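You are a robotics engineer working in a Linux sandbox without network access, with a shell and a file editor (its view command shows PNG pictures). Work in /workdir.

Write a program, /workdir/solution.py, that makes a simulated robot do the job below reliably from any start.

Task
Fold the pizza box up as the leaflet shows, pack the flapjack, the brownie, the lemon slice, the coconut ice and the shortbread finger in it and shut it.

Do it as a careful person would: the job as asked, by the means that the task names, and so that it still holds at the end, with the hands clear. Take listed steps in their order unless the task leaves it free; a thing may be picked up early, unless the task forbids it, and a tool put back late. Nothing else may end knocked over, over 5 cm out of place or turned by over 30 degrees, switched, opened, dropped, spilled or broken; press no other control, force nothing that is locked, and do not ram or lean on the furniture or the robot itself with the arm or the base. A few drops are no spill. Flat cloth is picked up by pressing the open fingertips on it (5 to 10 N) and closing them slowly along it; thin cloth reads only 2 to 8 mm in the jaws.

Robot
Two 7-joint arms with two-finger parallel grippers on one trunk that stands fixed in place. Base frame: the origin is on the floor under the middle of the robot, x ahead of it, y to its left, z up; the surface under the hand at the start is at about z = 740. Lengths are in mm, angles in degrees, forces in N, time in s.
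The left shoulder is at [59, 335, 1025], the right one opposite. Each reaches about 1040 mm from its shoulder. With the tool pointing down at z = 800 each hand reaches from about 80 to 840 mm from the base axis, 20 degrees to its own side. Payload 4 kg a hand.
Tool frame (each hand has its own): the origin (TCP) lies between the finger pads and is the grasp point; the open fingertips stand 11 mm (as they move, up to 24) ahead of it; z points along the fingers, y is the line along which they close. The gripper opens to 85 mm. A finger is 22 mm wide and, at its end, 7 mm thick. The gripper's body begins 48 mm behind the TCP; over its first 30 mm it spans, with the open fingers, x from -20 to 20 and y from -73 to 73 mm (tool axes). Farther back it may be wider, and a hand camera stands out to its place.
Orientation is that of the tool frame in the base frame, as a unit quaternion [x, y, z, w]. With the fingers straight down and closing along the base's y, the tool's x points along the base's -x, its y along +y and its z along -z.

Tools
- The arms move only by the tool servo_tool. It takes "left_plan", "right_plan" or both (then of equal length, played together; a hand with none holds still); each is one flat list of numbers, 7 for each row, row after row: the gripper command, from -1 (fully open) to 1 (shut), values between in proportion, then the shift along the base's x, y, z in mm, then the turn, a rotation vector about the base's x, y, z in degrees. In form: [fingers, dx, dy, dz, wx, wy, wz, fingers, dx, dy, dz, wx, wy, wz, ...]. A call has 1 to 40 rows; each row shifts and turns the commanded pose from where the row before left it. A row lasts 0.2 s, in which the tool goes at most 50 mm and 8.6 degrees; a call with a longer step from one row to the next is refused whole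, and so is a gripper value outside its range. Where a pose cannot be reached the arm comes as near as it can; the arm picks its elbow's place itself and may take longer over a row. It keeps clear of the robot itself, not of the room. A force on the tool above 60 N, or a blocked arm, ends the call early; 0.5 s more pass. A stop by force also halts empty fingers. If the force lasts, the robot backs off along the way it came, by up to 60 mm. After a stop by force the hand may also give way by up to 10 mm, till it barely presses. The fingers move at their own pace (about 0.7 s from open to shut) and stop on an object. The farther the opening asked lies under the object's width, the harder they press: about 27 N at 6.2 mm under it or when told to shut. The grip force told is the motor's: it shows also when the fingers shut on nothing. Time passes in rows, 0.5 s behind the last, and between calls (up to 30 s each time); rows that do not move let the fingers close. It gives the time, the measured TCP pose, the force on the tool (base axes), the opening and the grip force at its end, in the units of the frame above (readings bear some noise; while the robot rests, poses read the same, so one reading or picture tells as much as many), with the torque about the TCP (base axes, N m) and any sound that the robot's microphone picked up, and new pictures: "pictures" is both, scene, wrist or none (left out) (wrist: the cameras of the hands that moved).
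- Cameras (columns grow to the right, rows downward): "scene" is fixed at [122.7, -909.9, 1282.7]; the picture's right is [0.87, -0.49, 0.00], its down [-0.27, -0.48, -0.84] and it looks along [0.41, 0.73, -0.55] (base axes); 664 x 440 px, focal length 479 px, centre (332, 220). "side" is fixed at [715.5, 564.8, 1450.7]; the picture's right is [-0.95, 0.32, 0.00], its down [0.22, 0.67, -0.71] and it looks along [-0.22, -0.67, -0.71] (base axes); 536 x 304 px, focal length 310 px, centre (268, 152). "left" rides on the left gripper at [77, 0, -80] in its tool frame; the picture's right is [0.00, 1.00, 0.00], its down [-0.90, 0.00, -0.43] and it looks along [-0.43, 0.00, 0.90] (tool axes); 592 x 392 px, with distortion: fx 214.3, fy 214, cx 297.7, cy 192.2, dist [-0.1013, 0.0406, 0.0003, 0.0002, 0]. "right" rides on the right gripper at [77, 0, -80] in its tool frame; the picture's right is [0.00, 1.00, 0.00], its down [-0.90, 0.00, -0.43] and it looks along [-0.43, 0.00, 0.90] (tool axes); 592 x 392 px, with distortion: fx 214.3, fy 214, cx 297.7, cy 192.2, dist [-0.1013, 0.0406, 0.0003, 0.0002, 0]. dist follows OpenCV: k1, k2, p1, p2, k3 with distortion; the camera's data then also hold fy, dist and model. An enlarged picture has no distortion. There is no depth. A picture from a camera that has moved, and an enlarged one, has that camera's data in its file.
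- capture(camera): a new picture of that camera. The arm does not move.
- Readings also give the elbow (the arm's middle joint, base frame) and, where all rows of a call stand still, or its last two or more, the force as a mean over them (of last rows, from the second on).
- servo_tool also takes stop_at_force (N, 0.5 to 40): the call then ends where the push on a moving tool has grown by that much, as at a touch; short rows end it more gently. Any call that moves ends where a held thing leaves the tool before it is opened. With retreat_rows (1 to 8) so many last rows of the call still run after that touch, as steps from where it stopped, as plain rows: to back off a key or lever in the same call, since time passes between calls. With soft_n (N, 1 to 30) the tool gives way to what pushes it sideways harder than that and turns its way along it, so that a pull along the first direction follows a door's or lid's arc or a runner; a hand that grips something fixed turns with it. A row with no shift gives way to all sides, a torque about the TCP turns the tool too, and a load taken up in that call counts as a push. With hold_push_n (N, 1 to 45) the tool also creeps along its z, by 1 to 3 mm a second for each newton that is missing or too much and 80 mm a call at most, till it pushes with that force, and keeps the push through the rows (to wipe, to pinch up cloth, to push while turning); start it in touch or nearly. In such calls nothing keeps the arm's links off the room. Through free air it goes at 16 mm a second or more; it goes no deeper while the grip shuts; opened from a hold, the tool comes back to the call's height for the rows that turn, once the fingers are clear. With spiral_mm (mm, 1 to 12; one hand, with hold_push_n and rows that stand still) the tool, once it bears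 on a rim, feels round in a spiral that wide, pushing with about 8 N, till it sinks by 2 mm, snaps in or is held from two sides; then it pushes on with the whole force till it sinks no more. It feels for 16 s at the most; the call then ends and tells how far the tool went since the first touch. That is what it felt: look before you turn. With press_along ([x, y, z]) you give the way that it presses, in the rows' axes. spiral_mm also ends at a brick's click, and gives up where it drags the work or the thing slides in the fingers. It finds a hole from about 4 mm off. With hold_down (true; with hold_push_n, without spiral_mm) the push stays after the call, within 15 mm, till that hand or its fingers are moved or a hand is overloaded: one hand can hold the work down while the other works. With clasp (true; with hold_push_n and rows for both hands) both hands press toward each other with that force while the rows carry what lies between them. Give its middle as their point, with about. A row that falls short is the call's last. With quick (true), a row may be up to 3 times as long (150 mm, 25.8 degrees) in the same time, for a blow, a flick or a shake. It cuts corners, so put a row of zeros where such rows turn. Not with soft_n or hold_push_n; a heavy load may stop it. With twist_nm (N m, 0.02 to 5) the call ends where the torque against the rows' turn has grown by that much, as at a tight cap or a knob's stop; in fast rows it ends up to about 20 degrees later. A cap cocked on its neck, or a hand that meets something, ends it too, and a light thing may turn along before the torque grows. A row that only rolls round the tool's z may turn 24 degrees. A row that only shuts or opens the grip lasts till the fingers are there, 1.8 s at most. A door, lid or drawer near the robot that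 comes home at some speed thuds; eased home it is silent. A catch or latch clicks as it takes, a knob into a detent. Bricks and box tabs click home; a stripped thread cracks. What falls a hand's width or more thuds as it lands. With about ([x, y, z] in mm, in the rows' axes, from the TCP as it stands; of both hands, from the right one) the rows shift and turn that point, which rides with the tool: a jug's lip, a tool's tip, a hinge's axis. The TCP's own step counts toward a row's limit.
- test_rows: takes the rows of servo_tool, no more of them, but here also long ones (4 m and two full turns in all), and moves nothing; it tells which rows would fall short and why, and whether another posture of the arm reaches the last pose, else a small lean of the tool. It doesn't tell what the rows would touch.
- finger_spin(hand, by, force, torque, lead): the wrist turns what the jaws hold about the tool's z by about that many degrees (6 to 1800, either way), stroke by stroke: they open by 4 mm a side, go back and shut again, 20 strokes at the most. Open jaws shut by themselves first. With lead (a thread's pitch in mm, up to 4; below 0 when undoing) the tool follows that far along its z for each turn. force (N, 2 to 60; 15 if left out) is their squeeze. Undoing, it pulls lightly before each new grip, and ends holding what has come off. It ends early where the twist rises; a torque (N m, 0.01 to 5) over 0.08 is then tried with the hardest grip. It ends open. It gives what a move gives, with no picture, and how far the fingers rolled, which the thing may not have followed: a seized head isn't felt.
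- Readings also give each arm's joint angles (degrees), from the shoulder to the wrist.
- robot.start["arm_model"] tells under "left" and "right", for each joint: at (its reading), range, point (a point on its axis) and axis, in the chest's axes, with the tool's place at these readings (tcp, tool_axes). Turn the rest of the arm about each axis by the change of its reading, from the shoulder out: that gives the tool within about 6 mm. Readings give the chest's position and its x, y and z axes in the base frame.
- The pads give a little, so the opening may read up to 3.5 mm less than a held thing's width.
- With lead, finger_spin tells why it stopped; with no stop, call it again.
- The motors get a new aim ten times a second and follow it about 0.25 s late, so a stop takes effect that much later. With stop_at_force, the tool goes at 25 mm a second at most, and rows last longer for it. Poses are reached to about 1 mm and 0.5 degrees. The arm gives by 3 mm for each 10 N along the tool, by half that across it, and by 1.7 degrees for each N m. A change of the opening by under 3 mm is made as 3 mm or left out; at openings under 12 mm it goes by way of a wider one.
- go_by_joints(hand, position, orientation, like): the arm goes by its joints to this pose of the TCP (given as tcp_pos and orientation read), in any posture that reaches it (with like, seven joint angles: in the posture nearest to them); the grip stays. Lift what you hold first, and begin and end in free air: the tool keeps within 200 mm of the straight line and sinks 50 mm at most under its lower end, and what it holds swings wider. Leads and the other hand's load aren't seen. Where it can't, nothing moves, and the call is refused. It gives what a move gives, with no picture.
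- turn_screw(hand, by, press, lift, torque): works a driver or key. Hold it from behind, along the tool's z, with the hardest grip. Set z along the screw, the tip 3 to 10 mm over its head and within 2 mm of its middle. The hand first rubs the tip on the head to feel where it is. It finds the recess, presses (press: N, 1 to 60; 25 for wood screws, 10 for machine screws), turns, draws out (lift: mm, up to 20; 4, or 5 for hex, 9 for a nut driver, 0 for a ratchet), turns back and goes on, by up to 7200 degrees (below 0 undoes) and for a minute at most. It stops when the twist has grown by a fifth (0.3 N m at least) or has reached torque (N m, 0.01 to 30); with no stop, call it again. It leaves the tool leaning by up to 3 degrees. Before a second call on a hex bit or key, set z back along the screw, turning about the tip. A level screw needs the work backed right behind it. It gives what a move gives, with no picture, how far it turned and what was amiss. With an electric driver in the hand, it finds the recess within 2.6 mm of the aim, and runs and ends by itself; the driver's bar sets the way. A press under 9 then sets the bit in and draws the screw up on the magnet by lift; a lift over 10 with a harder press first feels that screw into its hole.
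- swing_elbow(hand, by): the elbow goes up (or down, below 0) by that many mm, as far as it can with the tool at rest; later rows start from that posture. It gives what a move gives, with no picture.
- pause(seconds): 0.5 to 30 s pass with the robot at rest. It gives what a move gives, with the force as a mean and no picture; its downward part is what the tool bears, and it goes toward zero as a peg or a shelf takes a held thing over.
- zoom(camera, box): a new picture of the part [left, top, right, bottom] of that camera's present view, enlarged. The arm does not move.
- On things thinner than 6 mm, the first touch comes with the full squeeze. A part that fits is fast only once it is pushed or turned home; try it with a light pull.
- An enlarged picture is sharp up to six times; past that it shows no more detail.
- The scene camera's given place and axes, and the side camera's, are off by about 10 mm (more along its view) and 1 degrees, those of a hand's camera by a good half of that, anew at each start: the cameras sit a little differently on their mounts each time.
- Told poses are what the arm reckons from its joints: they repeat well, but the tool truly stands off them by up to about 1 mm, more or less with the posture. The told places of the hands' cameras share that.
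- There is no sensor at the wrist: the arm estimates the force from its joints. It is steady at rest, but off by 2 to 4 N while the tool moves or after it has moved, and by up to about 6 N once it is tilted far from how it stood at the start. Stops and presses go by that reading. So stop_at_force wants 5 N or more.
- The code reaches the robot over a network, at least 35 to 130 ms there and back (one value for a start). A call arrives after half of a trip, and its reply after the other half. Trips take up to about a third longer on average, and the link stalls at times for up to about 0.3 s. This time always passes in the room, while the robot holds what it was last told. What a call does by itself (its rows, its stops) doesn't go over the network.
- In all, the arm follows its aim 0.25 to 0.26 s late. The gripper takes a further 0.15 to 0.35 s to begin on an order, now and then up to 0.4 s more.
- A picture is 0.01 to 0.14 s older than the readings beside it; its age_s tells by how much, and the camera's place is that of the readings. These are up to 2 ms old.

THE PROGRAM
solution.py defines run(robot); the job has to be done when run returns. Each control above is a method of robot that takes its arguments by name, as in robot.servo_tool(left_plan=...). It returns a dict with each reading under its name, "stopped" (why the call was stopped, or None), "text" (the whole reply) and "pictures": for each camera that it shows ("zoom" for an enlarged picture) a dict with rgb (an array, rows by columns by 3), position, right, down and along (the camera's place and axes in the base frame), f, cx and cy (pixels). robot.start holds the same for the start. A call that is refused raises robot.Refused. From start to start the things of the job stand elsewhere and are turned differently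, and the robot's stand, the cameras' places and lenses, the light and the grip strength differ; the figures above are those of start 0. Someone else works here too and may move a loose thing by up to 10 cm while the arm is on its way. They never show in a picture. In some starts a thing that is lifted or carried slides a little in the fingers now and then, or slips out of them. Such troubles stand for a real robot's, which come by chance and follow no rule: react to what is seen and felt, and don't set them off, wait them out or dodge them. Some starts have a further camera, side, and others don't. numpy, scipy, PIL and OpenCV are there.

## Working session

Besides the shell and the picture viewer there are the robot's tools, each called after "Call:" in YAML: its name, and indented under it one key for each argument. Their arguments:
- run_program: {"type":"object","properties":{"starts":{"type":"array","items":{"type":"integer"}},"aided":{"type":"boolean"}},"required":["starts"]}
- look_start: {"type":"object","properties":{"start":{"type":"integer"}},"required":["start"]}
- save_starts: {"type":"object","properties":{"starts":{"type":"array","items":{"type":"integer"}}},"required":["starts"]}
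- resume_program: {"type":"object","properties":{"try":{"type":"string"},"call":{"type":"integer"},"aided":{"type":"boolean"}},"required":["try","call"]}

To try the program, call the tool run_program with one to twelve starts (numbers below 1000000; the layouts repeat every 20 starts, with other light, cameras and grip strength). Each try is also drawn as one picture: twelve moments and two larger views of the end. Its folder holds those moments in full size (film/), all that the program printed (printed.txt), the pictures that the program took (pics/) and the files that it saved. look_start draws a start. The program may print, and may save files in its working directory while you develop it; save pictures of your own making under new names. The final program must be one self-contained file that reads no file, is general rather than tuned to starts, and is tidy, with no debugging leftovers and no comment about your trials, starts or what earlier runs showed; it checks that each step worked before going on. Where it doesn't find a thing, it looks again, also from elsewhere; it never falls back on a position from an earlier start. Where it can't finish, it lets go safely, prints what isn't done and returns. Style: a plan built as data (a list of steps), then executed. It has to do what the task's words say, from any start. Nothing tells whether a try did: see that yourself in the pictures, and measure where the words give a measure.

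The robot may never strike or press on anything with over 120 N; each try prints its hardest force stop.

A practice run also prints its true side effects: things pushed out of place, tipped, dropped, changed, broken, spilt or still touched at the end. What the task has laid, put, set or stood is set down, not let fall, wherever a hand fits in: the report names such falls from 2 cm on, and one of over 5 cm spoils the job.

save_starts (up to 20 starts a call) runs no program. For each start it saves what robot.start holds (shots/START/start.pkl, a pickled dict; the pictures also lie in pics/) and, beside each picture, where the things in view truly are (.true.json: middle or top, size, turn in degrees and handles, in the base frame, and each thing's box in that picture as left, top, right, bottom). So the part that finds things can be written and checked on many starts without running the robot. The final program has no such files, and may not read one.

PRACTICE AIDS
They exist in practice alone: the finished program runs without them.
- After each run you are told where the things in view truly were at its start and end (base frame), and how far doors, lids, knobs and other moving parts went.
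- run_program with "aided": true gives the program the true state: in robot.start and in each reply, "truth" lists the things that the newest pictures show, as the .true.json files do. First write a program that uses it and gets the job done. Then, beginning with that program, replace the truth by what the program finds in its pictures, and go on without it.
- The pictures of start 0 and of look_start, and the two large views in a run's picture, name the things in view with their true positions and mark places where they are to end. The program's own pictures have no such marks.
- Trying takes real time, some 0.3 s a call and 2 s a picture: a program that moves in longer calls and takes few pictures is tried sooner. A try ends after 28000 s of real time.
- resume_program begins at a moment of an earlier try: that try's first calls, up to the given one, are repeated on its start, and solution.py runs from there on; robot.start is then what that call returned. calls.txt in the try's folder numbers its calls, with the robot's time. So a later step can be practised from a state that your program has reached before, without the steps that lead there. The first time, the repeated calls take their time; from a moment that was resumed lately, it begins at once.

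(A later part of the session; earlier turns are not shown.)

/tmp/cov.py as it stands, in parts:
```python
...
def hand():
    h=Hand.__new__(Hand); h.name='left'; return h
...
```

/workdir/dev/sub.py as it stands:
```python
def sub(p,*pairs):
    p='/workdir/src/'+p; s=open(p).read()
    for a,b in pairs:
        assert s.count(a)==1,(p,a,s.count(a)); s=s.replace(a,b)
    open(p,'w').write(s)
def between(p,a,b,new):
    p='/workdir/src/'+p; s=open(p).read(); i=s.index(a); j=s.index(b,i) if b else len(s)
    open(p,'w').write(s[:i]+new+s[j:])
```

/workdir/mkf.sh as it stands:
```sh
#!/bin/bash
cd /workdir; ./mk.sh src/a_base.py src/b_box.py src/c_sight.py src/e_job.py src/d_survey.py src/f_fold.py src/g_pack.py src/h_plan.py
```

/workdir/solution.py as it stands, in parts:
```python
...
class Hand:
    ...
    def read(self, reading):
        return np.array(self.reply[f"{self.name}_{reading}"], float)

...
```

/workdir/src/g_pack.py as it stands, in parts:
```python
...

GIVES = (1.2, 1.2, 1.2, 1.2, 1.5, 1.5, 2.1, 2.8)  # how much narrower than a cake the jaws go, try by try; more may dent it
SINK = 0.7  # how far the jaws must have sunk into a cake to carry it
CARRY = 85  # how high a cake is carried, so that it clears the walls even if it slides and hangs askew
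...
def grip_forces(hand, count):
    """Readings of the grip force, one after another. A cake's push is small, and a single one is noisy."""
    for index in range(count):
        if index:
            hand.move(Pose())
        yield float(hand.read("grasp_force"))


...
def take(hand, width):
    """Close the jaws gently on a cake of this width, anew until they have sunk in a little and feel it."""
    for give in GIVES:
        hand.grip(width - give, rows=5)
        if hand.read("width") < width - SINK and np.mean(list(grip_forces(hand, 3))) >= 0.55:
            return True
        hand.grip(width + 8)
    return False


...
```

```bash
cd /workdir && cat > /tmp/e.py <<'E'
import sys; sys.path.insert(0,'dev')
from sub import sub
sub('g_pack.py',
('''# how much narrower than a cake the jaws go, try by try; more may dent it''','''# how much narrower than a cake the jaws are told to go, try by try'''),
('''# how far the jaws must have sunk into a cake to carry it''','''# how far they must have sunk in to carry it; much farther would dent it'''),
('''if hand.read("width") < width - SINK and np.mean(list(grip_forces(hand, 3))) >= 0.55:''','''if np.mean(list(grip_forces(hand, 3))) >= 0.55 and hand.read("width") < width - SINK:'''))
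E
python /tmp/e.py; ./mkf.sh; awk 'length>120' solution.py; sed -n 6,12p src/g_pack.py; cp solution.py keep/final_100.py
```

```text
GIVES = (1.2, 1.2, 1.2, 1.2, 1.5, 1.5, 2.1, 2.8)  # how much narrower than a cake the jaws are told to go, try by try
SINK = 0.7  # how far they must have sunk in to carry it; much farther would dent it
CARRY = 85  # how high a cake is carried, so that it clears the walls even if it slides and hangs askew
PLAY = 14  # how much wider than a cake the jaws come down over it
```

Call:
run_program:
  starts: [65,67,68,69,70,71,73,74,75,76,78,79]

```text
start 65: the program ran to its end; ended at 873 s after 535 calls; force stops 0; side effects: none; picture: runs/100_start65/film.png
truly, at the start (base frame, mm): pizza box middle [439.0, -239.0, 741.0], turned 154.0 degrees; flapjack middle [348.0, 31.0, 749.0], turned 129.0 degrees; pizza box inside top [438.0, -241.0, 743.0], turned 154.0 degrees; brownie middle [430.0, 122.0, 750.0], turned 46.0 degrees; lemon slice middle [412.0, 227.0, 750.0], turned 147.0 degrees; coconut ice middle [311.0, -44.0, 750.0], turned 161.0 degrees; shortbread finger middle [545.0, 178.0, 748.0], turned 103.0 degrees; pizza box right side middle [335.0, -188.0, 741.0], turned to 0.0 degrees (shut 90.0, open 0.0); pizza box front wall middle [492.0, -131.0, 741.0], turned to -0.0 degrees (shut 90.0, open 0.0); pizza box right front ear middle [390.0, -78.0, 741.0], turned to -0.0 degrees (shut 90.0, open 0.0); pizza box wall top middle [505.0, -106.0, 741.0], turned to -0.0 degrees (shut 90.0, open 0.0); pizza box inner wall middle [516.0, -82.0, 741.0], turned to 0.0 degrees (shut 90.0, open 0.0); pizza box left side middle [543.0, -290.0, 741.0], turned to 0.0 degrees (shut 90.0, open 0.0); pizza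 box back wall middle [386.0, -348.0, 741.0], turned to -0.0 degrees (shut 90.0, open 0.0); pizza box left front ear middle [597.0, -180.0, 741.0], turned to -0.0 degrees (shut 90.0, open 0.0); pizza box right back ear middle [283.0, -296.0, 741.0], turned to 0.0 degrees (shut 90.0, open 0.0)
truly, at the end (base frame, mm): pizza box middle [459.0, -119.0, 741.0], turned 165.0 degrees; flapjack middle [484.0, -168.0, 752.0], turned 75.0 degrees; pizza box inside top [459.0, -120.0, 743.0], turned 165.0 degrees; brownie middle [411.0, -160.0, 753.0], turned -15.0 degrees; lemon slice middle [503.0, -94.0, 753.0], turned 75.0 degrees; coconut ice middle [438.0, -58.0, 753.0], turned 165.0 degrees; shortbread finger middle [426.0, -107.0, 751.0], turned 165.0 degrees; pizza box wall top middle [484.0, -28.0, 790.0], turned to 80.8 degrees (shut 90.0, open 0.0); pizza box front wall middle [484.0, -25.0, 766.0], turned to 89.5 degrees (shut 90.0, open 0.0); pizza box inner wall middle [483.0, -32.0, 767.0], turned to 98.2 degrees (shut 90.0, open 0.0); pizza box lid flap middle [481.0, -40.0, 765.0], turned to 102.9 degrees (shut 90.0, open 0.0); pizza box back wall middle [434.0, -212.0, 766.0], turned to 90.7 degrees (shut 90.0, open 0.0); pizza box right back ear middle [373.0, -189.0, 766.0], turned to 97.0 degrees (shut 90.0, open 0.0); pizza box left front ear middle [544.0, -45.0, 766.0], turned to 89.6 degrees (shut 90.0, open 0.0); pizza box lid middle [458.0, -123.0, 787.0], turned to 91.1 degrees (shut 90.0, open 0.0); pizza box left back ear middle [498.0, -223.0, 766.0], turned to 95.8 degrees (shut 90.0, open 0.0)
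truly, parts that move: pizza box right side turns from 90 (shut) to 0 (open) degrees: 0 at the start, 0 to 145 on the way, 89.5 at the end; pizza box front wall turns from 90 (shut) to 0 (open) degrees: -0 at the start, -0 to 92.7 on the way, 89.5 at the end; pizza box right front ear turns from 90 (shut) to 0 (open) degrees: -0 at the start, -24.7 to 146.6 on the way, 89.6 at the end; pizza box wall top turns from 90 (shut) to 0 (open) degrees: -0 at the start, -0 to 98.2 on the way, 80.8 at the end; pizza box inner wall turns from 90 (shut) to 0 (open) degrees: 0 at the start, 0 to 109 on the way, 98.2 at the end; pizza box left side turns from 90 (shut) to 0 (open) degrees: 0 at the start, 0 to 146.5 on the way, 89.9 at the end; pizza box back wall turns from 90 (shut) to 0 (open) degrees: -0 at the start, -0 to 90.7 on the way, 90.7 at the end; pizza box left front ear turns from 90 (shut) to 0 (open) degrees: -0 at the start, -27.9 to 148.1 on the way, 89.6 at the end
The box is folded, packed and shut.

start 67: the program ran to its end; ended at 840 s after 493 calls; force stops 0; side effects: none; picture: runs/100_start67/film.png
truly, at the start (base frame, mm): pizza box middle [446.0, -195.0, 741.0], turned 170.0 degrees; flapjack middle [397.0, 67.0, 749.0], turned 5.0 degrees; pizza box inside top [445.0, -197.0, 743.0], turned 170.0 degrees; brownie middle [467.0, 136.0, 750.0], turned -30.0 degrees; lemon slice middle [614.0, 44.0, 750.0], turned -147.0 degrees; coconut ice middle [538.0, 210.0, 750.0], turned 53.0 degrees; shortbread finger middle [617.0, 190.0, 748.0], turned -158.0 degrees; pizza box left side middle [560.0, -216.0, 741.0], turned to 0.0 degrees (shut 90.0, open 0.0); pizza box left front ear middle [581.0, -95.0, 741.0],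 turned to -0.0 degrees (shut 90.0, open 0.0); pizza box front wall middle [467.0, -76.0, 741.0], turned to -0.0 degrees (shut 90.0, open 0.0); pizza box wall top middle [472.0, -49.0, 741.0], turned to -0.0 degrees (shut 90.0, open 0.0); pizza box inner wall middle [477.0, -23.0, 741.0], turned to 0.0 degrees (shut 90.0, open 0.0); pizza box left back ear middle [538.0, -334.0, 741.0], turned to 0.0 degrees (shut 90.0, open 0.0); pizza box back wall middle [424.0, -314.0, 741.0], turned to -0.0 degrees (shut 90.0, open 0.0); pizza box right side middle [332.0, -174.0, 741.0], turned to 0.0 degrees (shut 90.0, open 0.0); pizza box right front ear middle [354.0, -54.0, 741.0], turned to -0.0 degrees (shut 90.0, open 0.0)
truly, at the end (base frame, mm): pizza box middle [457.0, -116.0, 741.0], turned 164.0 degrees; flapjack middle [481.0, -166.0, 752.0], turned -105.0 degrees; pizza box inside top [456.0, -117.0, 743.0], turned 164.0 degrees; brownie middle [408.0, -159.0, 753.0], turned -105.0 degrees; lemon slice middle [501.0, -93.0, 753.0], turned -105.0 degrees; coconut ice middle [435.0, -55.0, 753.0], turned -16.0 degrees; shortbread finger middle [421.0, -103.0, 751.0], turned -15.0 degrees; pizza box wall top middle [482.0, -26.0, 790.0], turned to 80.9 degrees (shut 90.0, open 0.0); pizza box front wall middle [483.0, -23.0, 766.0], turned to 89.5 degrees (shut 90.0, open 0.0); pizza box inner wall middle [481.0, -29.0, 767.0], turned to 98.2 degrees (shut 90.0, open 0.0); pizza box lid flap middle [479.0, -37.0, 765.0], turned to 102.2 degrees (shut 90.0, open 0.0); pizza box right front ear middle [422.0, -9.0, 766.0], turned to 89.6 degrees (shut 90.0, open 0.0); pizza box back wall middle [431.0, -209.0, 766.0], turned to 90.7 degrees (shut 90.0, open 0.0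); pizza box right back ear middle [370.0, -185.0, 766.0], turned to 96.2 degrees (shut 90.0, open 0.0); pizza box left front ear middle [542.0, -43.0, 766.0], turned to 89.6 degrees (shut 90.0, open 0.0); pizza box left back ear middle [495.0, -220.0, 766.0], turned to 96.0 degrees (shut 90.0, open 0.0)
truly, parts that move: pizza box left side turns from 90 (shut) to 0 (open) degrees: 0 at the start, -0.1 to 146.4 on the way, 89.7 at the end; pizza box left front ear turns from 90 (shut) to 0 (open) degrees: -0 at the start, -27.9 to 147.6 on the way, 89.6 at the end; pizza box front wall turns from 90 (shut) to 0 (open) degrees: -0 at the start, -0 to 92.4 on the way, 89.5 at the end; pizza box wall top turns from 90 (shut) to 0 (open) degrees: -0 at the start, -0 to 98 on the way, 80.9 at the end; pizza box inner wall turns from 90 (shut) to 0 (open) degrees: 0 at the start, 0 to 108.7 on the way, 98.2 at the end; pizza box left back ear turns from 90 (shut) to 0 (open) degrees: 0 at the start, -27.9 to 163.5 on the way, 96 at the end; pizza box back wall turns from 90 (shut) to 0 (open) degrees: -0 at the start, -0.1 to 90.7 on the way, 90.7 at the end; pizza box right side turns from 90 (shut) to 0 (open) degrees: 0 at the start, 0 to 145.2 on the way, 89.5 at the end
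The box is folded, packed and shut.

start 68: the program ran to its end; ended at 779 s after 472 calls; force stops 0; side effects: none; picture: runs/100_start68/film.png
truly, at the start (base frame, mm): pizza box middle [421.0, -182.0, 741.0], turned -164.0 degrees; flapjack middle [527.0, 49.0, 749.0], turned -15.0 degrees; pizza box inside top [421.0, -184.0, 743.0], turned -164.0 degrees; brownie middle [428.0, 193.0, 750.0], turned -126.0 degrees; lemon slice middle [368.0, 97.0, 750.0], turned -161.0 degrees; coconut ice middle [590.0, 126.0, 750.0], turned 179.0 degrees; shortbread finger middle [660.0, -10.0, 748.0], turned 149.0 degrees; pizza box left side middle [532.0, -150.0, 741.0], turned to 0.0 degrees (shut 90.0, open 0.0); pizza box left back ear middle [565.0, -266.0, 741.0], turned to 0.0 degrees (shut 90.0, open 0.0); pizza box back wall middle [454.0, -298.0, 741.0], turned to -0.0 degrees (shut 90.0, open 0.0); pizza box left front ear middle [498.0, -33.0, 741.0], turned to -0.0 degrees (shut 90.0, open 0.0); pizza box front wall middle [388.0, -66.0, 741.0], turned to -0.0 degrees (shut 90.0, open 0.0); pizza box wall top middle [380.0, -40.0, 741.0], turned to -0.0 degrees (shut 90.0, open 0.0); pizza box right side middle [310.0, -214.0, 741.0], turned to 0.0 degrees (shut 90.0, open 0.0); pizza box left lid wing middle [588.0, -384.0, 741.0], turned to 0.0 degrees (shut 90.0, open 0.0); pizza box right back ear middle [343.0, -329.0, 741.0], turned to 0.0 degrees (shut 90.0, open 0.0)
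truly, at the end (base frame, mm): pizza box middle [456.0, -115.0, 741.0], turned 166.0 degrees; flapjack middle [483.0, -164.0, 752.0], turned -104.0 degrees; pizza box inside top [456.0, -117.0, 743.0], turned 166.0 degrees; brownie middle [410.0, -158.0, 753.0], turned 166.0 degrees; lemon slice middle [499.0, -89.0, 753.0], turned 76.0 degrees; coconut ice middle [434.0, -55.0, 753.0], turned 166.0 degrees; shortbread finger middle [422.0, -104.0, 751.0], turned 166.0 degrees; pizza box wall top middle [479.0, -24.0, 790.0], turned to 80.5 degrees (shut 90.0, open 0.0); pizza box front wall middle [480.0, -21.0, 766.0], turned to 89.5 degrees (shut 90.0, open 0.0); pizza box inner wall middle [478.0, -28.0, 767.0], turned to 98.5 degrees (shut 90.0, open 0.0); pizza box lid flap middle [476.0, -35.0, 765.0], turned to 102.3 degrees (shut 90.0, open 0.0); pizza box right front ear middle [418.0, -9.0, 766.0], turned to 89.6 degrees (shut 90.0, open 0.0); pizza box back wall middle [433.0, -208.0, 766.0], turned to 90.7 degrees (shut 90.0, open 0.0); pizza box left front ear middle [539.0, -40.0, 766.0], turned to 89.6 degrees (shut 90.0, open 0.0); pizza box right back ear middle [371.0, -186.0, 766.0], turned to 97.1 degrees (shut 90.0, open 0.0); pizza box lid middle [455.0, -119.0, 787.0], turned to 90.9 degrees (shut 90.0, open 0.0)
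truly, parts that move: pizza box left side turns from 90 (shut) to 0 (open) degrees: 0 at the start, -0.1 to 145.7 on the way, 89.5 at the end; pizza box left back ear turns from 90 (shut) to 0 (open) degrees: 0 at the start, -26.8 to 162.9 on the way, 95.7 at the end; pizza box back wall turns from 90 (shut) to 0 (open) degrees: -0 at the start, -0.1 to 90.7 on the way, 90.7 at the end; pizza box left front ear turns from 90 (shut) to 0 (open) degrees: -0 at the start, -26.8 to 150.1 on the way, 89.6 at the end; pizza box front wall turns from 90 (shut) to 0 (open) degrees: -0 at the start, -0 to 92.7 on the way, 89.5 at the end; pizza box wall top turns from 90 (shut) to 0 (open) degrees: -0 at the start, -0 to 98.5 on the way, 80.5 at the end; pizza box right side turns from 90 (shut) to 0 (open) degrees: 0 at the start, 0 to 142.1 on the way, 89.5 at the end; pizza box left lid wing turns from 90 (shut) to 0 (open) degrees: 0 at the start, -0.2 to 104.8 on the way, 87.7 at the end
The box is folded, packed and shut.

start 69: the program ran to its end; ended at 769 s after 471 calls; force stops 0; side effects: none; picture: runs/100_start69/film.png
truly, at the start (base frame, mm): pizza box middle [421.0, -173.0, 741.0], turned -168.0 degrees; flapjack middle [320.0, 118.0, 749.0], turned -8.0 degrees; pizza box inside top [421.0, -175.0, 743.0], turned -168.0 degrees; brownie middle [565.0, 41.0, 750.0], turned -113.0 degrees; lemon slice middle [487.0, 129.0, 750.0], turned 140.0 degrees; coconut ice middle [402.0, 112.0, 750.0], turned 44.0 degrees; shortbread finger middle [670.0, 35.0, 748.0], turned 168.0 degrees; pizza box back wall middle [446.0, -291.0, 741.0], turned to -0.0 degrees (shut 90.0, open 0.0); pizza box left back ear middle [559.0, -267.0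, 741.0], turned to 0.0 degrees (shut 90.0, open 0.0); pizza box left side middle [534.0, -149.0, 741.0], turned to 0.0 degrees (shut 90.0, open 0.0); pizza box lid middle [470.0, -404.0, 741.0], turned to 0.0 degrees (shut 90.0, open 0.0); pizza box left lid wing middle [574.0, -385.0, 741.0], turned to 0.0 degrees (shut 90.0, open 0.0); pizza box right back ear middle [333.0, -315.0, 741.0], turned to 0.0 degrees (shut 90.0, open 0.0); pizza box right side middle [308.0, -197.0, 741.0], turned to 0.0 degrees (shut 90.0, open 0.0); pizza box front wall middle [396.0, -55.0, 741.0], turned to -0.0 degrees (shut 90.0, open 0.0); pizza box left front ear middle [508.0, -29.0, 741.0], turned to -0.0 degrees (shut 90.0, open 0.0)
truly, at the end (base frame, mm): pizza box middle [458.0, -116.0, 741.0], turned 165.0 degrees; flapjack middle [481.0, -165.0, 752.0], turned 76.0 degrees; pizza box inside top [458.0, -117.0, 743.0], turned 165.0 degrees; brownie middle [409.0, -158.0, 753.0], turned -105.0 degrees; lemon slice middle [500.0, -92.0, 753.0], turned 76.0 degrees; coconut ice middle [436.0, -57.0, 753.0], turned -15.0 degrees; shortbread finger middle [423.0, -105.0, 751.0], turned 166.0 degrees; pizza box wall top middle [482.0, -25.0, 790.0], turned to 81.1 degrees (shut 90.0, open 0.0); pizza box front wall middle [482.0, -22.0, 766.0], turned to 89.5 degrees (shut 90.0, open 0.0); pizza box inner wall middle [481.0, -29.0, 767.0], turned to 97.9 degrees (shut 90.0, open 0.0); pizza box right front ear middle [421.0, -10.0, 766.0], turned to 89.6 degrees (shut 90.0, open 0.0); pizza box lid flap middle [479.0, -36.0, 764.0], turned to 102.4 degrees (shut 90.0, open 0.0); pizza box back wall middle [434.0, -209.0, 766.0], turned to 90.7 degrees (shut 90.0, open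 0.0); pizza box right back ear middle [373.0, -186.0, 766.0], turned to 97.0 degrees (shut 90.0, open 0.0); pizza box left front ear middle [542.0, -41.0, 766.0], turned to 89.6 degrees (shut 90.0, open 0.0); pizza box left back ear middle [498.0, -219.0, 766.0], turned to 96.5 degrees (shut 90.0, open 0.0)
truly, parts that move: pizza box back wall turns from 90 (shut) to 0 (open) degrees: -0 at the start, -0 to 90.7 on the way, 90.7 at the end; pizza box left back ear turns from 90 (shut) to 0 (open) degrees: 0 at the start, -27.9 to 164.3 on the way, 96.5 at the end; pizza box left side turns from 90 (shut) to 0 (open) degrees: 0 at the start, 0 to 146.5 on the way, 89.6 at the end; pizza box lid turns from 90 (shut) to 0 (open) degrees: 0 at the start, -2.9 to 91.3 on the way, 91.3 at the end; pizza box left lid wing turns from 90 (shut) to 0 (open) degrees: 0 at the start, -0.1 to 105.9 on the way, 87.8 at the end; pizza box right back ear turns from 90 (shut) to 0 (open) degrees: 0 at the start, -23.8 to 165.5 on the way, 97 at the end; pizza box right side turns from 90 (shut) to 0 (open) degrees: 0 at the start, 0 to 144.7 on the way, 89.6 at the end; pizza box front wall turns from 90 (shut) to 0 (open) degrees: -0 at the start, -0 to 92.4 on the way, 89.5 at the end
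The box is folded, packed and shut.

start 70: the program ran to its end; ended at 807 s after 479 calls; force stops 0; side effects: none; picture: runs/100_start70/film.png
truly, at the start (base frame, mm): pizza box middle [458.0, -170.0, 741.0], turned 153.0 degrees; flapjack middle [393.0, 170.0, 749.0], turned -43.0 degrees; pizza box inside top [457.0, -172.0, 743.0], turned 153.0 degrees; brownie middle [550.0, 292.0, 750.0], turned -74.0 degrees; lemon slice middle [474.0, 190.0, 750.0], turned -171.0 degrees; coconut ice middle [618.0, 43.0, 750.0], turned -21.0 degrees; shortbread finger middle [614.0, 189.0, 748.0], turned -52.0 degrees; pizza box front wall middle [514.0, -63.0, 741.0], turned to -0.0 degrees (shut 90.0, open 0.0); pizza box right front ear middle [412.0, -8.0, 741.0], turned to -0.0 degrees (shut 90.0, open 0.0); pizza box wall top middle [526.0, -39.0, 741.0], turned to -0.0 degrees (shut 90.0, open 0.0); pizza box right side middle [355.0, -117.0, 741.0], turned to 0.0 degrees (shut 90.0, open 0.0); pizza box inner wall middle [539.0, -15.0, 741.0], turned to 0.0 degrees (shut 90.0, open 0.0); pizza box left front ear middle [617.0, -115.0, 741.0], turned to -0.0 degrees (shut 90.0, open 0.0); pizza box left side middle [561.0, -224.0, 741.0], turned to 0.0 degrees (shut 90.0, open 0.0); pizza box back wall middle [402.0, -277.0, 741.0], turned to -0.0 degrees (shut 90.0, open 0.0); pizza box right back ear middle [300.0, -224.0, 741.0], turned to 0.0 degrees (shut 90.0, open 0.0)
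truly, at the end (base frame, mm): pizza box middle [457.0, -117.0, 741.0], turned 165.0 degrees; flapjack middle [481.0, -165.0, 752.0], turned 75.0 degrees; pizza box inside top [456.0, -118.0, 743.0], turned 165.0 degrees; brownie middle [407.0, -158.0, 753.0], turned -105.0 degrees; lemon slice middle [498.0, -94.0, 753.0], turned 75.0 degrees; coconut ice middle [436.0, -58.0, 753.0], turned -16.0 degrees; shortbread finger middle [422.0, -106.0, 751.0], turned -16.0 degrees; pizza box wall top middle [482.0, -26.0, 790.0], turned to 81.2 degrees (shut 90.0, open 0.0); pizza box front wall middle [483.0, -23.0, 766.0], turned to 89.5 degrees (shut 90.0, open 0.0); pizza box inner wall middle [481.0, -30.0, 767.0], turned to 97.8 degrees (shut 90.0, open 0.0); pizza box right front ear middle [422.0, -10.0, 766.0], turned to 89.6 degrees (shut 90.0, open 0.0); pizza box lid flap middle [479.0, -37.0, 764.0], turned to 101.0 degrees (shut 90.0, open 0.0); pizza box back wall middle [431.0, -209.0, 766.0], turned to 90.7 degrees (shut 90.0, open 0.0); pizza box left front ear middle [542.0, -43.0, 766.0], turned to 89.6 degrees (shut 90.0, open 0.0); pizza box right back ear middle [370.0, -185.0, 766.0], turned to 98.1 degrees (shut 90.0, open 0.0); pizza box left back ear middle [495.0, -221.0, 766.0], turned to 94.9 degrees (shut 90.0, open 0.0)
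truly, parts that move: pizza box front wall turns from 90 (shut) to 0 (open) degrees: -0 at the start, -0 to 92.4 on the way, 89.5 at the end; pizza box right front ear turns from 90 (shut) to 0 (open) degrees: -0 at the start, -23.6 to 144.3 on the way, 89.6 at the end; pizza box wall top turns from 90 (shut) to 0 (open) degrees: -0 at the start, -0 to 98 on the way, 81.2 at the end; pizza box right side turns from 90 (shut) to 0 (open) degrees: 0 at the start, 0 to 144.6 on the way, 89.7 at the end; pizza box inner wall turns from 90 (shut) to 0 (open) degrees: 0 at the start, 0 to 109 on the way, 97.8 at the end; pizza box left front ear turns from 90 (shut) to 0 (open) degrees: -0 at the start, -28.2 to 148.8 on the way, 89.6 at the end; pizza box left side turns from 90 (shut) to 0 (open) degrees: 0 at the start, 0 to 146.8 on the way, 89.7 at the end; pizza box back wall turns from 90 (shut) to 0 (open) degrees: -0 at the start, -0.2 to 90.7 on the way, 90.7 at the end
The box is folded, packed and shut.

start 71: the program ran to its end; ended at 803 s after 496 calls; force stops 0; side effects: none; picture: runs/100_start71/film.png
truly, at the start (base frame, mm): pizza box middle [489.0, -180.0, 741.0], turned 148.0 degrees; flapjack middle [400.0, 201.0, 749.0], turned 163.0 degrees; pizza box inside top [488.0, -182.0, 743.0], turned 148.0 degrees; brownie middle [432.0, 289.0, 750.0], turned -68.0 degrees; lemon slice middle [582.0, 66.0, 750.0], turned -153.0 degrees; coconut ice middle [491.0, 73.0, 750.0], turned -70.0 degrees; shortbread finger middle [535.0, 316.0, 748.0], turned 137.0 degrees; pizza box left side middle [587.0, -242.0, 741.0], turned to 0.0 degrees (shut 90.0, open 0.0); pizza box back wall middle [424.0, -282.0, 741.0],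 turned to -0.0 degrees (shut 90.0, open 0.0); pizza box front wall middle [553.0, -78.0, 741.0], turned to -0.0 degrees (shut 90.0, open 0.0); pizza box right side middle [391.0, -118.0, 741.0], turned to 0.0 degrees (shut 90.0, open 0.0); pizza box left back ear middle [522.0, -343.0, 741.0], turned to 0.0 degrees (shut 90.0, open 0.0); pizza box wall top middle [568.0, -55.0, 741.0], turned to -0.0 degrees (shut 90.0, open 0.0); pizza box left front ear middle [652.0, -138.0, 741.0], turned to -0.0 degrees (shut 90.0, open 0.0); pizza box inner wall middle [582.0, -32.0, 741.0], turned to 0.0 degrees (shut 90.0, open 0.0); pizza box right back ear middle [327.0, -220.0, 741.0], turned to 0.0 degrees (shut 90.0, open 0.0)
truly, at the end (base frame, mm): pizza box middle [457.0, -116.0, 741.0], turned 165.0 degrees; flapjack middle [483.0, -166.0, 752.0], turned -105.0 degrees; pizza box inside top [457.0, -118.0, 743.0], turned 165.0 degrees; brownie middle [408.0, -159.0, 753.0], turned -105.0 degrees; lemon slice middle [500.0, -92.0, 753.0], turned -105.0 degrees; coconut ice middle [435.0, -57.0, 753.0], turned -16.0 degrees; shortbread finger middle [423.0, -105.0, 751.0], turned 165.0 degrees; pizza box wall top middle [482.0, -26.0, 790.0], turned to 80.6 degrees (shut 90.0, open 0.0); pizza box front wall middle [482.0, -22.0, 766.0], turned to 89.5 degrees (shut 90.0, open 0.0); pizza box inner wall middle [481.0, -29.0, 767.0], turned to 98.4 degrees (shut 90.0, open 0.0); pizza box lid flap middle [479.0, -36.0, 767.0], turned to 101.7 degrees (shut 90.0, open 0.0); pizza box right front ear middle [421.0, -9.0, 766.0], turned to 89.6 degrees (shut 90.0, open 0.0); pizza box back wall middle [432.0, -209.0, 766.0], turned to 90.7 degrees (shut 90.0, open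 0.0); pizza box right back ear middle [371.0, -185.0, 766.0], turned to 97.7 degrees (shut 90.0, open 0.0); pizza box left front ear middle [542.0, -42.0, 766.0], turned to 89.6 degrees (shut 90.0, open 0.0); pizza box left back ear middle [496.0, -220.0, 766.0], turned to 95.4 degrees (shut 90.0, open 0.0)
truly, parts that move: pizza box left side turns from 90 (shut) to 0 (open) degrees: 0 at the start, -0.1 to 145.1 on the way, 89.4 at the end; pizza box back wall turns from 90 (shut) to 0 (open) degrees: -0 at the start, -0.2 to 90.7 on the way, 90.7 at the end; pizza box front wall turns from 90 (shut) to 0 (open) degrees: -0 at the start, -0 to 92.5 on the way, 89.5 at the end; pizza box right side turns from 90 (shut) to 0 (open) degrees: 0 at the start, 0 to 143.9 on the way, 89.4 at the end; pizza box left back ear turns from 90 (shut) to 0 (open) degrees: 0 at the start, -25 to 162.4 on the way, 95.4 at the end; pizza box wall top turns from 90 (shut) to 0 (open) degrees: -0 at the start, -0 to 98.3 on the way, 80.6 at the end; pizza box left front ear turns from 90 (shut) to 0 (open) degrees: -0 at the start, -25 to 148.8 on the way, 89.6 at the end; pizza box inner wall turns from 90 (shut) to 0 (open) degrees: 0 at the start, 0 to 108.8 on the way, 98.4 at the end
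The box is folded, packed and shut.

start 73: the program ran to its end; ended at 806 s after 457 calls; force stops 0; side effects: none; picture: runs/100_start73/film.png
truly, at the start (base frame, mm): pizza box middle [435.0, -145.0, 741.0], turned 177.0 degrees; flapjack middle [640.0, 50.0, 749.0], turned 48.0 degrees; pizza box inside top [435.0, -147.0, 743.0], turned 177.0 degrees; brownie middle [493.0, 167.0, 750.0], turned -26.0 degrees; lemon slice middle [651.0, 176.0, 750.0], turned 148.0 degrees; coconut ice middle [334.0, 249.0, 750.0], turned -22.0 degrees; shortbread finger middle [487.0, 269.0, 748.0], turned -49.0 degrees; pizza box left side middle [551.0, -152.0, 741.0], turned to 0.0 degrees (shut 90.0, open 0.0); pizza box left back ear middle [543.0, -272.0, 741.0], turned to 0.0 degrees (shut 90.0, open 0.0); pizza box back wall middle [428.0, -266.0, 741.0], turned to -0.0 degrees (shut 90.0, open 0.0); pizza box left front ear middle [558.0, -30.0, 741.0], turned to -0.0 degrees (shut 90.0, open 0.0); pizza box front wall middle [443.0, -25.0, 741.0], turned to -0.0 degrees (shut 90.0, open 0.0); box leaflet middle [763.0, -259.0, 873.0], turned -89.0 degrees; pizza box wall top middle [444.0, 3.0, 741.0], turned to -0.0 degrees (shut 90.0, open 0.0); pizza box right side middle [320.0, -138.0, 741.0], turned to 0.0 degrees (shut 90.0, open 0.0); pizza box inner wall middle [446.0, 29.0, 741.0], turned to 0.0 degrees (shut 90.0, open 0.0)
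truly, at the end (base frame, mm): pizza box middle [457.0, -118.0, 741.0], turned 165.0 degrees; flapjack middle [483.0, -169.0, 752.0], turned 75.0 degrees; pizza box inside top [457.0, -120.0, 743.0], turned 165.0 degrees; brownie middle [409.0, -161.0, 753.0], turned -105.0 degrees; lemon slice middle [501.0, -96.0, 753.0], turned 75.0 degrees; coconut ice middle [435.0, -60.0, 753.0], turned -15.0 degrees; shortbread finger middle [421.0, -108.0, 751.0], turned -15.0 degrees; pizza box wall top middle [482.0, -28.0, 790.0], turned to 80.5 degrees (shut 90.0, open 0.0); pizza box front wall middle [483.0, -25.0, 766.0], turned to 89.5 degrees (shut 90.0, open 0.0); pizza box inner wall middle [481.0, -31.0, 767.0], turned to 98.6 degrees (shut 90.0, open 0.0); pizza box lid flap middle [479.0, -38.0, 766.0], turned to 101.7 degrees (shut 90.0, open 0.0); pizza box right front ear middle [421.0, -12.0, 766.0], turned to 89.6 degrees (shut 90.0, open 0.0); pizza box back wall middle [432.0, -211.0, 766.0], turned to 90.7 degrees (shut 90.0, open 0.0); pizza box left front ear middle [542.0, -44.0, 766.0], turned to 89.6 degrees (shut 90.0, open 0.0); pizza box right back ear middle [371.0, -188.0, 766.0], turned to 97.0 degrees (shut 90.0, open 0.0); pizza box lid middle [456.0, -122.0, 787.0], turned to 90.6 degrees (shut 90.0, open 0.0)
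truly, parts that move: pizza box left side turns from 90 (shut) to 0 (open) degrees: 0 at the start, -0.1 to 146 on the way, 89.4 at the end; pizza box left back ear turns from 90 (shut) to 0 (open) degrees: 0 at the start, -27.5 to 163 on the way, 95.7 at the end; pizza box back wall turns from 90 (shut) to 0 (open) degrees: -0 at the start, -0.2 to 90.7 on the way, 90.7 at the end; pizza box left front ear turns from 90 (shut) to 0 (open) degrees: -0 at the start, -27.5 to 148 on the way, 89.6 at the end; pizza box front wall turns from 90 (shut) to 0 (open) degrees: -0 at the start, -0 to 92.5 on the way, 89.5 at the end; pizza box wall top turns from 90 (shut) to 0 (open) degrees: -0 at the start, -0 to 97.8 on the way, 80.5 at the end; pizza box right side turns from 90 (shut) to 0 (open) degrees: 0 at the start, 0 to 144.6 on the way, 89.4 at the end; pizza box inner wall turns from 90 (shut) to 0 (open) degrees: 0 at the start, 0 to 108.8 on the way, 98.6 at the end
The box is folded, packed and shut.

start 74: the program ran to its end; ended at 832 s after 506 calls; force stops 0; side effects: none; picture: runs/100_start74/film.png
truly, at the start (base frame, mm): pizza box middle [538.0, -176.0, 741.0], turned 156.0 degrees; flapjack middle [542.0, 126.0, 749.0], turned 30.0 degrees; pizza box inside top [537.0, -178.0, 743.0], turned 156.0 degrees; brownie middle [400.0, 29.0, 750.0], turned 32.0 degrees; lemon slice middle [660.0, 71.0, 750.0], turned 120.0 degrees; coconut ice middle [396.0, 157.0, 750.0], turned -68.0 degrees; shortbread finger middle [646.0, 167.0, 748.0], turned -131.0 degrees; pizza box right side middle [433.0, -129.0, 741.0], turned to 0.0 degrees (shut 90.0, open 0.0); pizza box right back ear middle [383.0, -238.0, 741.0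], turned to 0.0 degrees (shut 90.0, open 0.0); pizza box right front ear middle [483.0, -17.0, 741.0], turned to -0.0 degrees (shut 90.0, open 0.0); pizza box front wall middle [588.0, -67.0, 741.0], turned to -0.0 degrees (shut 90.0, open 0.0); pizza box back wall middle [488.0, -286.0, 741.0], turned to -0.0 degrees (shut 90.0, open 0.0); pizza box wall top middle [599.0, -42.0, 741.0], turned to -0.0 degrees (shut 90.0, open 0.0); pizza box inner wall middle [610.0, -17.0, 741.0], turned to 0.0 degrees (shut 90.0, open 0.0); pizza box left side middle [643.0, -224.0, 741.0], turned to 0.0 degrees (shut 90.0, open 0.0); pizza box right lid wing middle [342.0, -351.0, 741.0], turned to 0.0 degrees (shut 90.0, open 0.0)
truly, at the end (base frame, mm): pizza box middle [457.0, -116.0, 741.0], turned 165.0 degrees; flapjack middle [481.0, -164.0, 752.0], turned 76.0 degrees; pizza box inside top [456.0, -117.0, 743.0], turned 165.0 degrees; brownie middle [408.0, -158.0, 753.0], turned -15.0 degrees; lemon slice middle [499.0, -93.0, 753.0], turned 75.0 degrees; coconut ice middle [433.0, -56.0, 753.0], turned -15.0 degrees; shortbread finger middle [421.0, -106.0, 751.0], turned -15.0 degrees; pizza box wall top middle [481.0, -25.0, 790.0], turned to 80.6 degrees (shut 90.0, open 0.0); pizza box front wall middle [482.0, -22.0, 766.0], turned to 89.5 degrees (shut 90.0, open 0.0); pizza box inner wall middle [480.0, -29.0, 767.0], turned to 98.5 degrees (shut 90.0, open 0.0); pizza box lid flap middle [478.0, -36.0, 765.0], turned to 102.3 degrees (shut 90.0, open 0.0); pizza box right front ear middle [421.0, -9.0, 766.0], turned to 89.6 degrees (shut 90.0, open 0.0); pizza box back wall middle [432.0, -209.0, 766.0], turned to 90.7 degrees (shut 90.0, open 0.0); pizza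 box left front ear middle [541.0, -42.0, 766.0], turned to 89.6 degrees (shut 90.0, open 0.0); pizza box right back ear middle [371.0, -186.0, 766.0], turned to 97.3 degrees (shut 90.0, open 0.0); pizza box lid middle [456.0, -120.0, 787.0], turned to 90.9 degrees (shut 90.0, open 0.0)
truly, parts that move: pizza box right side turns from 90 (shut) to 0 (open) degrees: 0 at the start, 0 to 143.5 on the way, 89.5 at the end; pizza box right back ear turns from 90 (shut) to 0 (open) degrees: 0 at the start, -20.7 to 166.3 on the way, 97.3 at the end; pizza box right front ear turns from 90 (shut) to 0 (open) degrees: -0 at the start, -20.7 to 145.3 on the way, 89.6 at the end; pizza box front wall turns from 90 (shut) to 0 (open) degrees: -0 at the start, -0 to 92.8 on the way, 89.5 at the end; pizza box back wall turns from 90 (shut) to 0 (open) degrees: -0 at the start, -0.2 to 90.7 on the way, 90.7 at the end; pizza box wall top turns from 90 (shut) to 0 (open) degrees: -0 at the start, -0 to 97.4 on the way, 80.6 at the end; pizza box inner wall turns from 90 (shut) to 0 (open) degrees: 0 at the start, 0 to 108.7 on the way, 98.5 at the end; pizza box left side turns from 90 (shut) to 0 (open) degrees: 0 at the start, -0.1 to 145.9 on the way, 89.4 at the end
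The box is folded, packed and shut.

start 75: the program ran to its end; ended at 806 s after 502 calls; force stops 0; side effects: none; picture: runs/100_start75/film.png
truly, at the start (base frame, mm): pizza box middle [373.0, -193.0, 741.0], turned 172.0 degrees; flapjack middle [510.0, 217.0, 749.0], turned -74.0 degrees; pizza box inside top [373.0, -194.0, 743.0], turned 172.0 degrees; brownie middle [353.0, 148.0, 750.0], turned 162.0 degrees; lemon slice middle [477.0, 137.0, 750.0], turned 165.0 degrees; coconut ice middle [295.0, 220.0, 750.0], turned -87.0 degrees; shortbread finger middle [414.0, 230.0, 748.0], turned 81.0 degrees; pizza box left side middle [487.0, -210.0, 741.0], turned to 0.0 degrees (shut 90.0, open 0.0); pizza box left front ear middle [505.0, -89.0, 741.0], turned to -0.0 degrees (shut 90.0, open 0.0); pizza box left back ear middle [469.0, -329.0, 741.0], turned to 0.0 degrees (shut 90.0, open 0.0); pizza box front wall middle [391.0, -73.0, 741.0], turned to -0.0 degrees (shut 90.0, open 0.0); box leaflet middle [726.0, -317.0, 873.0], turned -103.0 degrees; pizza box wall top middle [395.0, -46.0, 741.0], turned to -0.0 degrees (shut 90.0, open 0.0); pizza box back wall middle [355.0, -312.0, 741.0], turned to -0.0 degrees (shut 90.0, open 0.0); pizza box inner wall middle [399.0, -20.0, 741.0], turned to 0.0 degrees (shut 90.0, open 0.0); pizza box right side middle [259.0, -176.0, 741.0], turned to 0.0 degrees (shut 90.0, open 0.0)
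truly, at the end (base frame, mm): pizza box middle [456.0, -117.0, 741.0], turned 165.0 degrees; flapjack middle [480.0, -167.0, 752.0], turned -106.0 degrees; pizza box inside top [455.0, -119.0, 743.0], turned 165.0 degrees; brownie middle [406.0, -158.0, 753.0], turned 164.0 degrees; lemon slice middle [499.0, -95.0, 753.0], turned 75.0 degrees; coconut ice middle [433.0, -55.0, 753.0], turned -16.0 degrees; shortbread finger middle [422.0, -107.0, 751.0], turned 164.0 degrees; pizza box wall top middle [481.0, -27.0, 790.0], turned to 81.5 degrees (shut 90.0, open 0.0); pizza box front wall middle [481.0, -24.0, 766.0], turned to 89.5 degrees (shut 90.0, open 0.0); pizza box inner wall middle [480.0, -30.0, 767.0], turned to 97.5 degrees (shut 90.0, open 0.0); pizza box lid flap middle [478.0, -37.0, 766.0], turned to 101.7 degrees (shut 90.0, open 0.0); pizza box right front ear middle [420.0, -10.0, 766.0], turned to 89.6 degrees (shut 90.0, open 0.0); pizza box back wall middle [430.0, -210.0, 766.0], turned to 90.7 degrees (shut 90.0, open 0.0); pizza box right back ear middle [369.0, -187.0, 766.0], turned to 95.4 degrees (shut 90.0, open 0.0); pizza box lid middle [455.0, -121.0, 787.0], turned to 90.8 degrees (shut 90.0, open 0.0); pizza box left back ear middle [495.0, -221.0, 766.0], turned to 96.1 degrees (shut 90.0, open 0.0)
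truly, parts that move: pizza box left side turns from 90 (shut) to 0 (open) degrees: 0 at the start, -0.1 to 146.5 on the way, 89.5 at the end; pizza box left front ear turns from 90 (shut) to 0 (open) degrees: -0 at the start, -27.9 to 147.3 on the way, 89.6 at the end; pizza box left back ear turns from 90 (shut) to 0 (open) degrees: 0 at the start, -27.9 to 163.9 on the way, 96.1 at the end; pizza box front wall turns from 90 (shut) to 0 (open) degrees: -0 at the start, -0 to 92.5 on the way, 89.5 at the end; pizza box wall top turns from 90 (shut) to 0 (open) degrees: -0 at the start, -0 to 98 on the way, 81.5 at the end; pizza box back wall turns from 90 (shut) to 0 (open) degrees: -0 at the start, -0.1 to 90.7 on the way, 90.7 at the end; pizza box inner wall turns from 90 (shut) to 0 (open) degrees: 0 at the start, 0 to 108.9 on the way, 97.5 at the end; pizza box right side turns from 90 (shut) to 0 (open) degrees: 0 at the start, 0 to 143.9 on the way, 89.4 at the end
The box is folded, packed and shut.

start 76: the program ran to its end; ended at 799 s after 463 calls; force stops 0; side effects: none; picture: runs/100_start76/film.png
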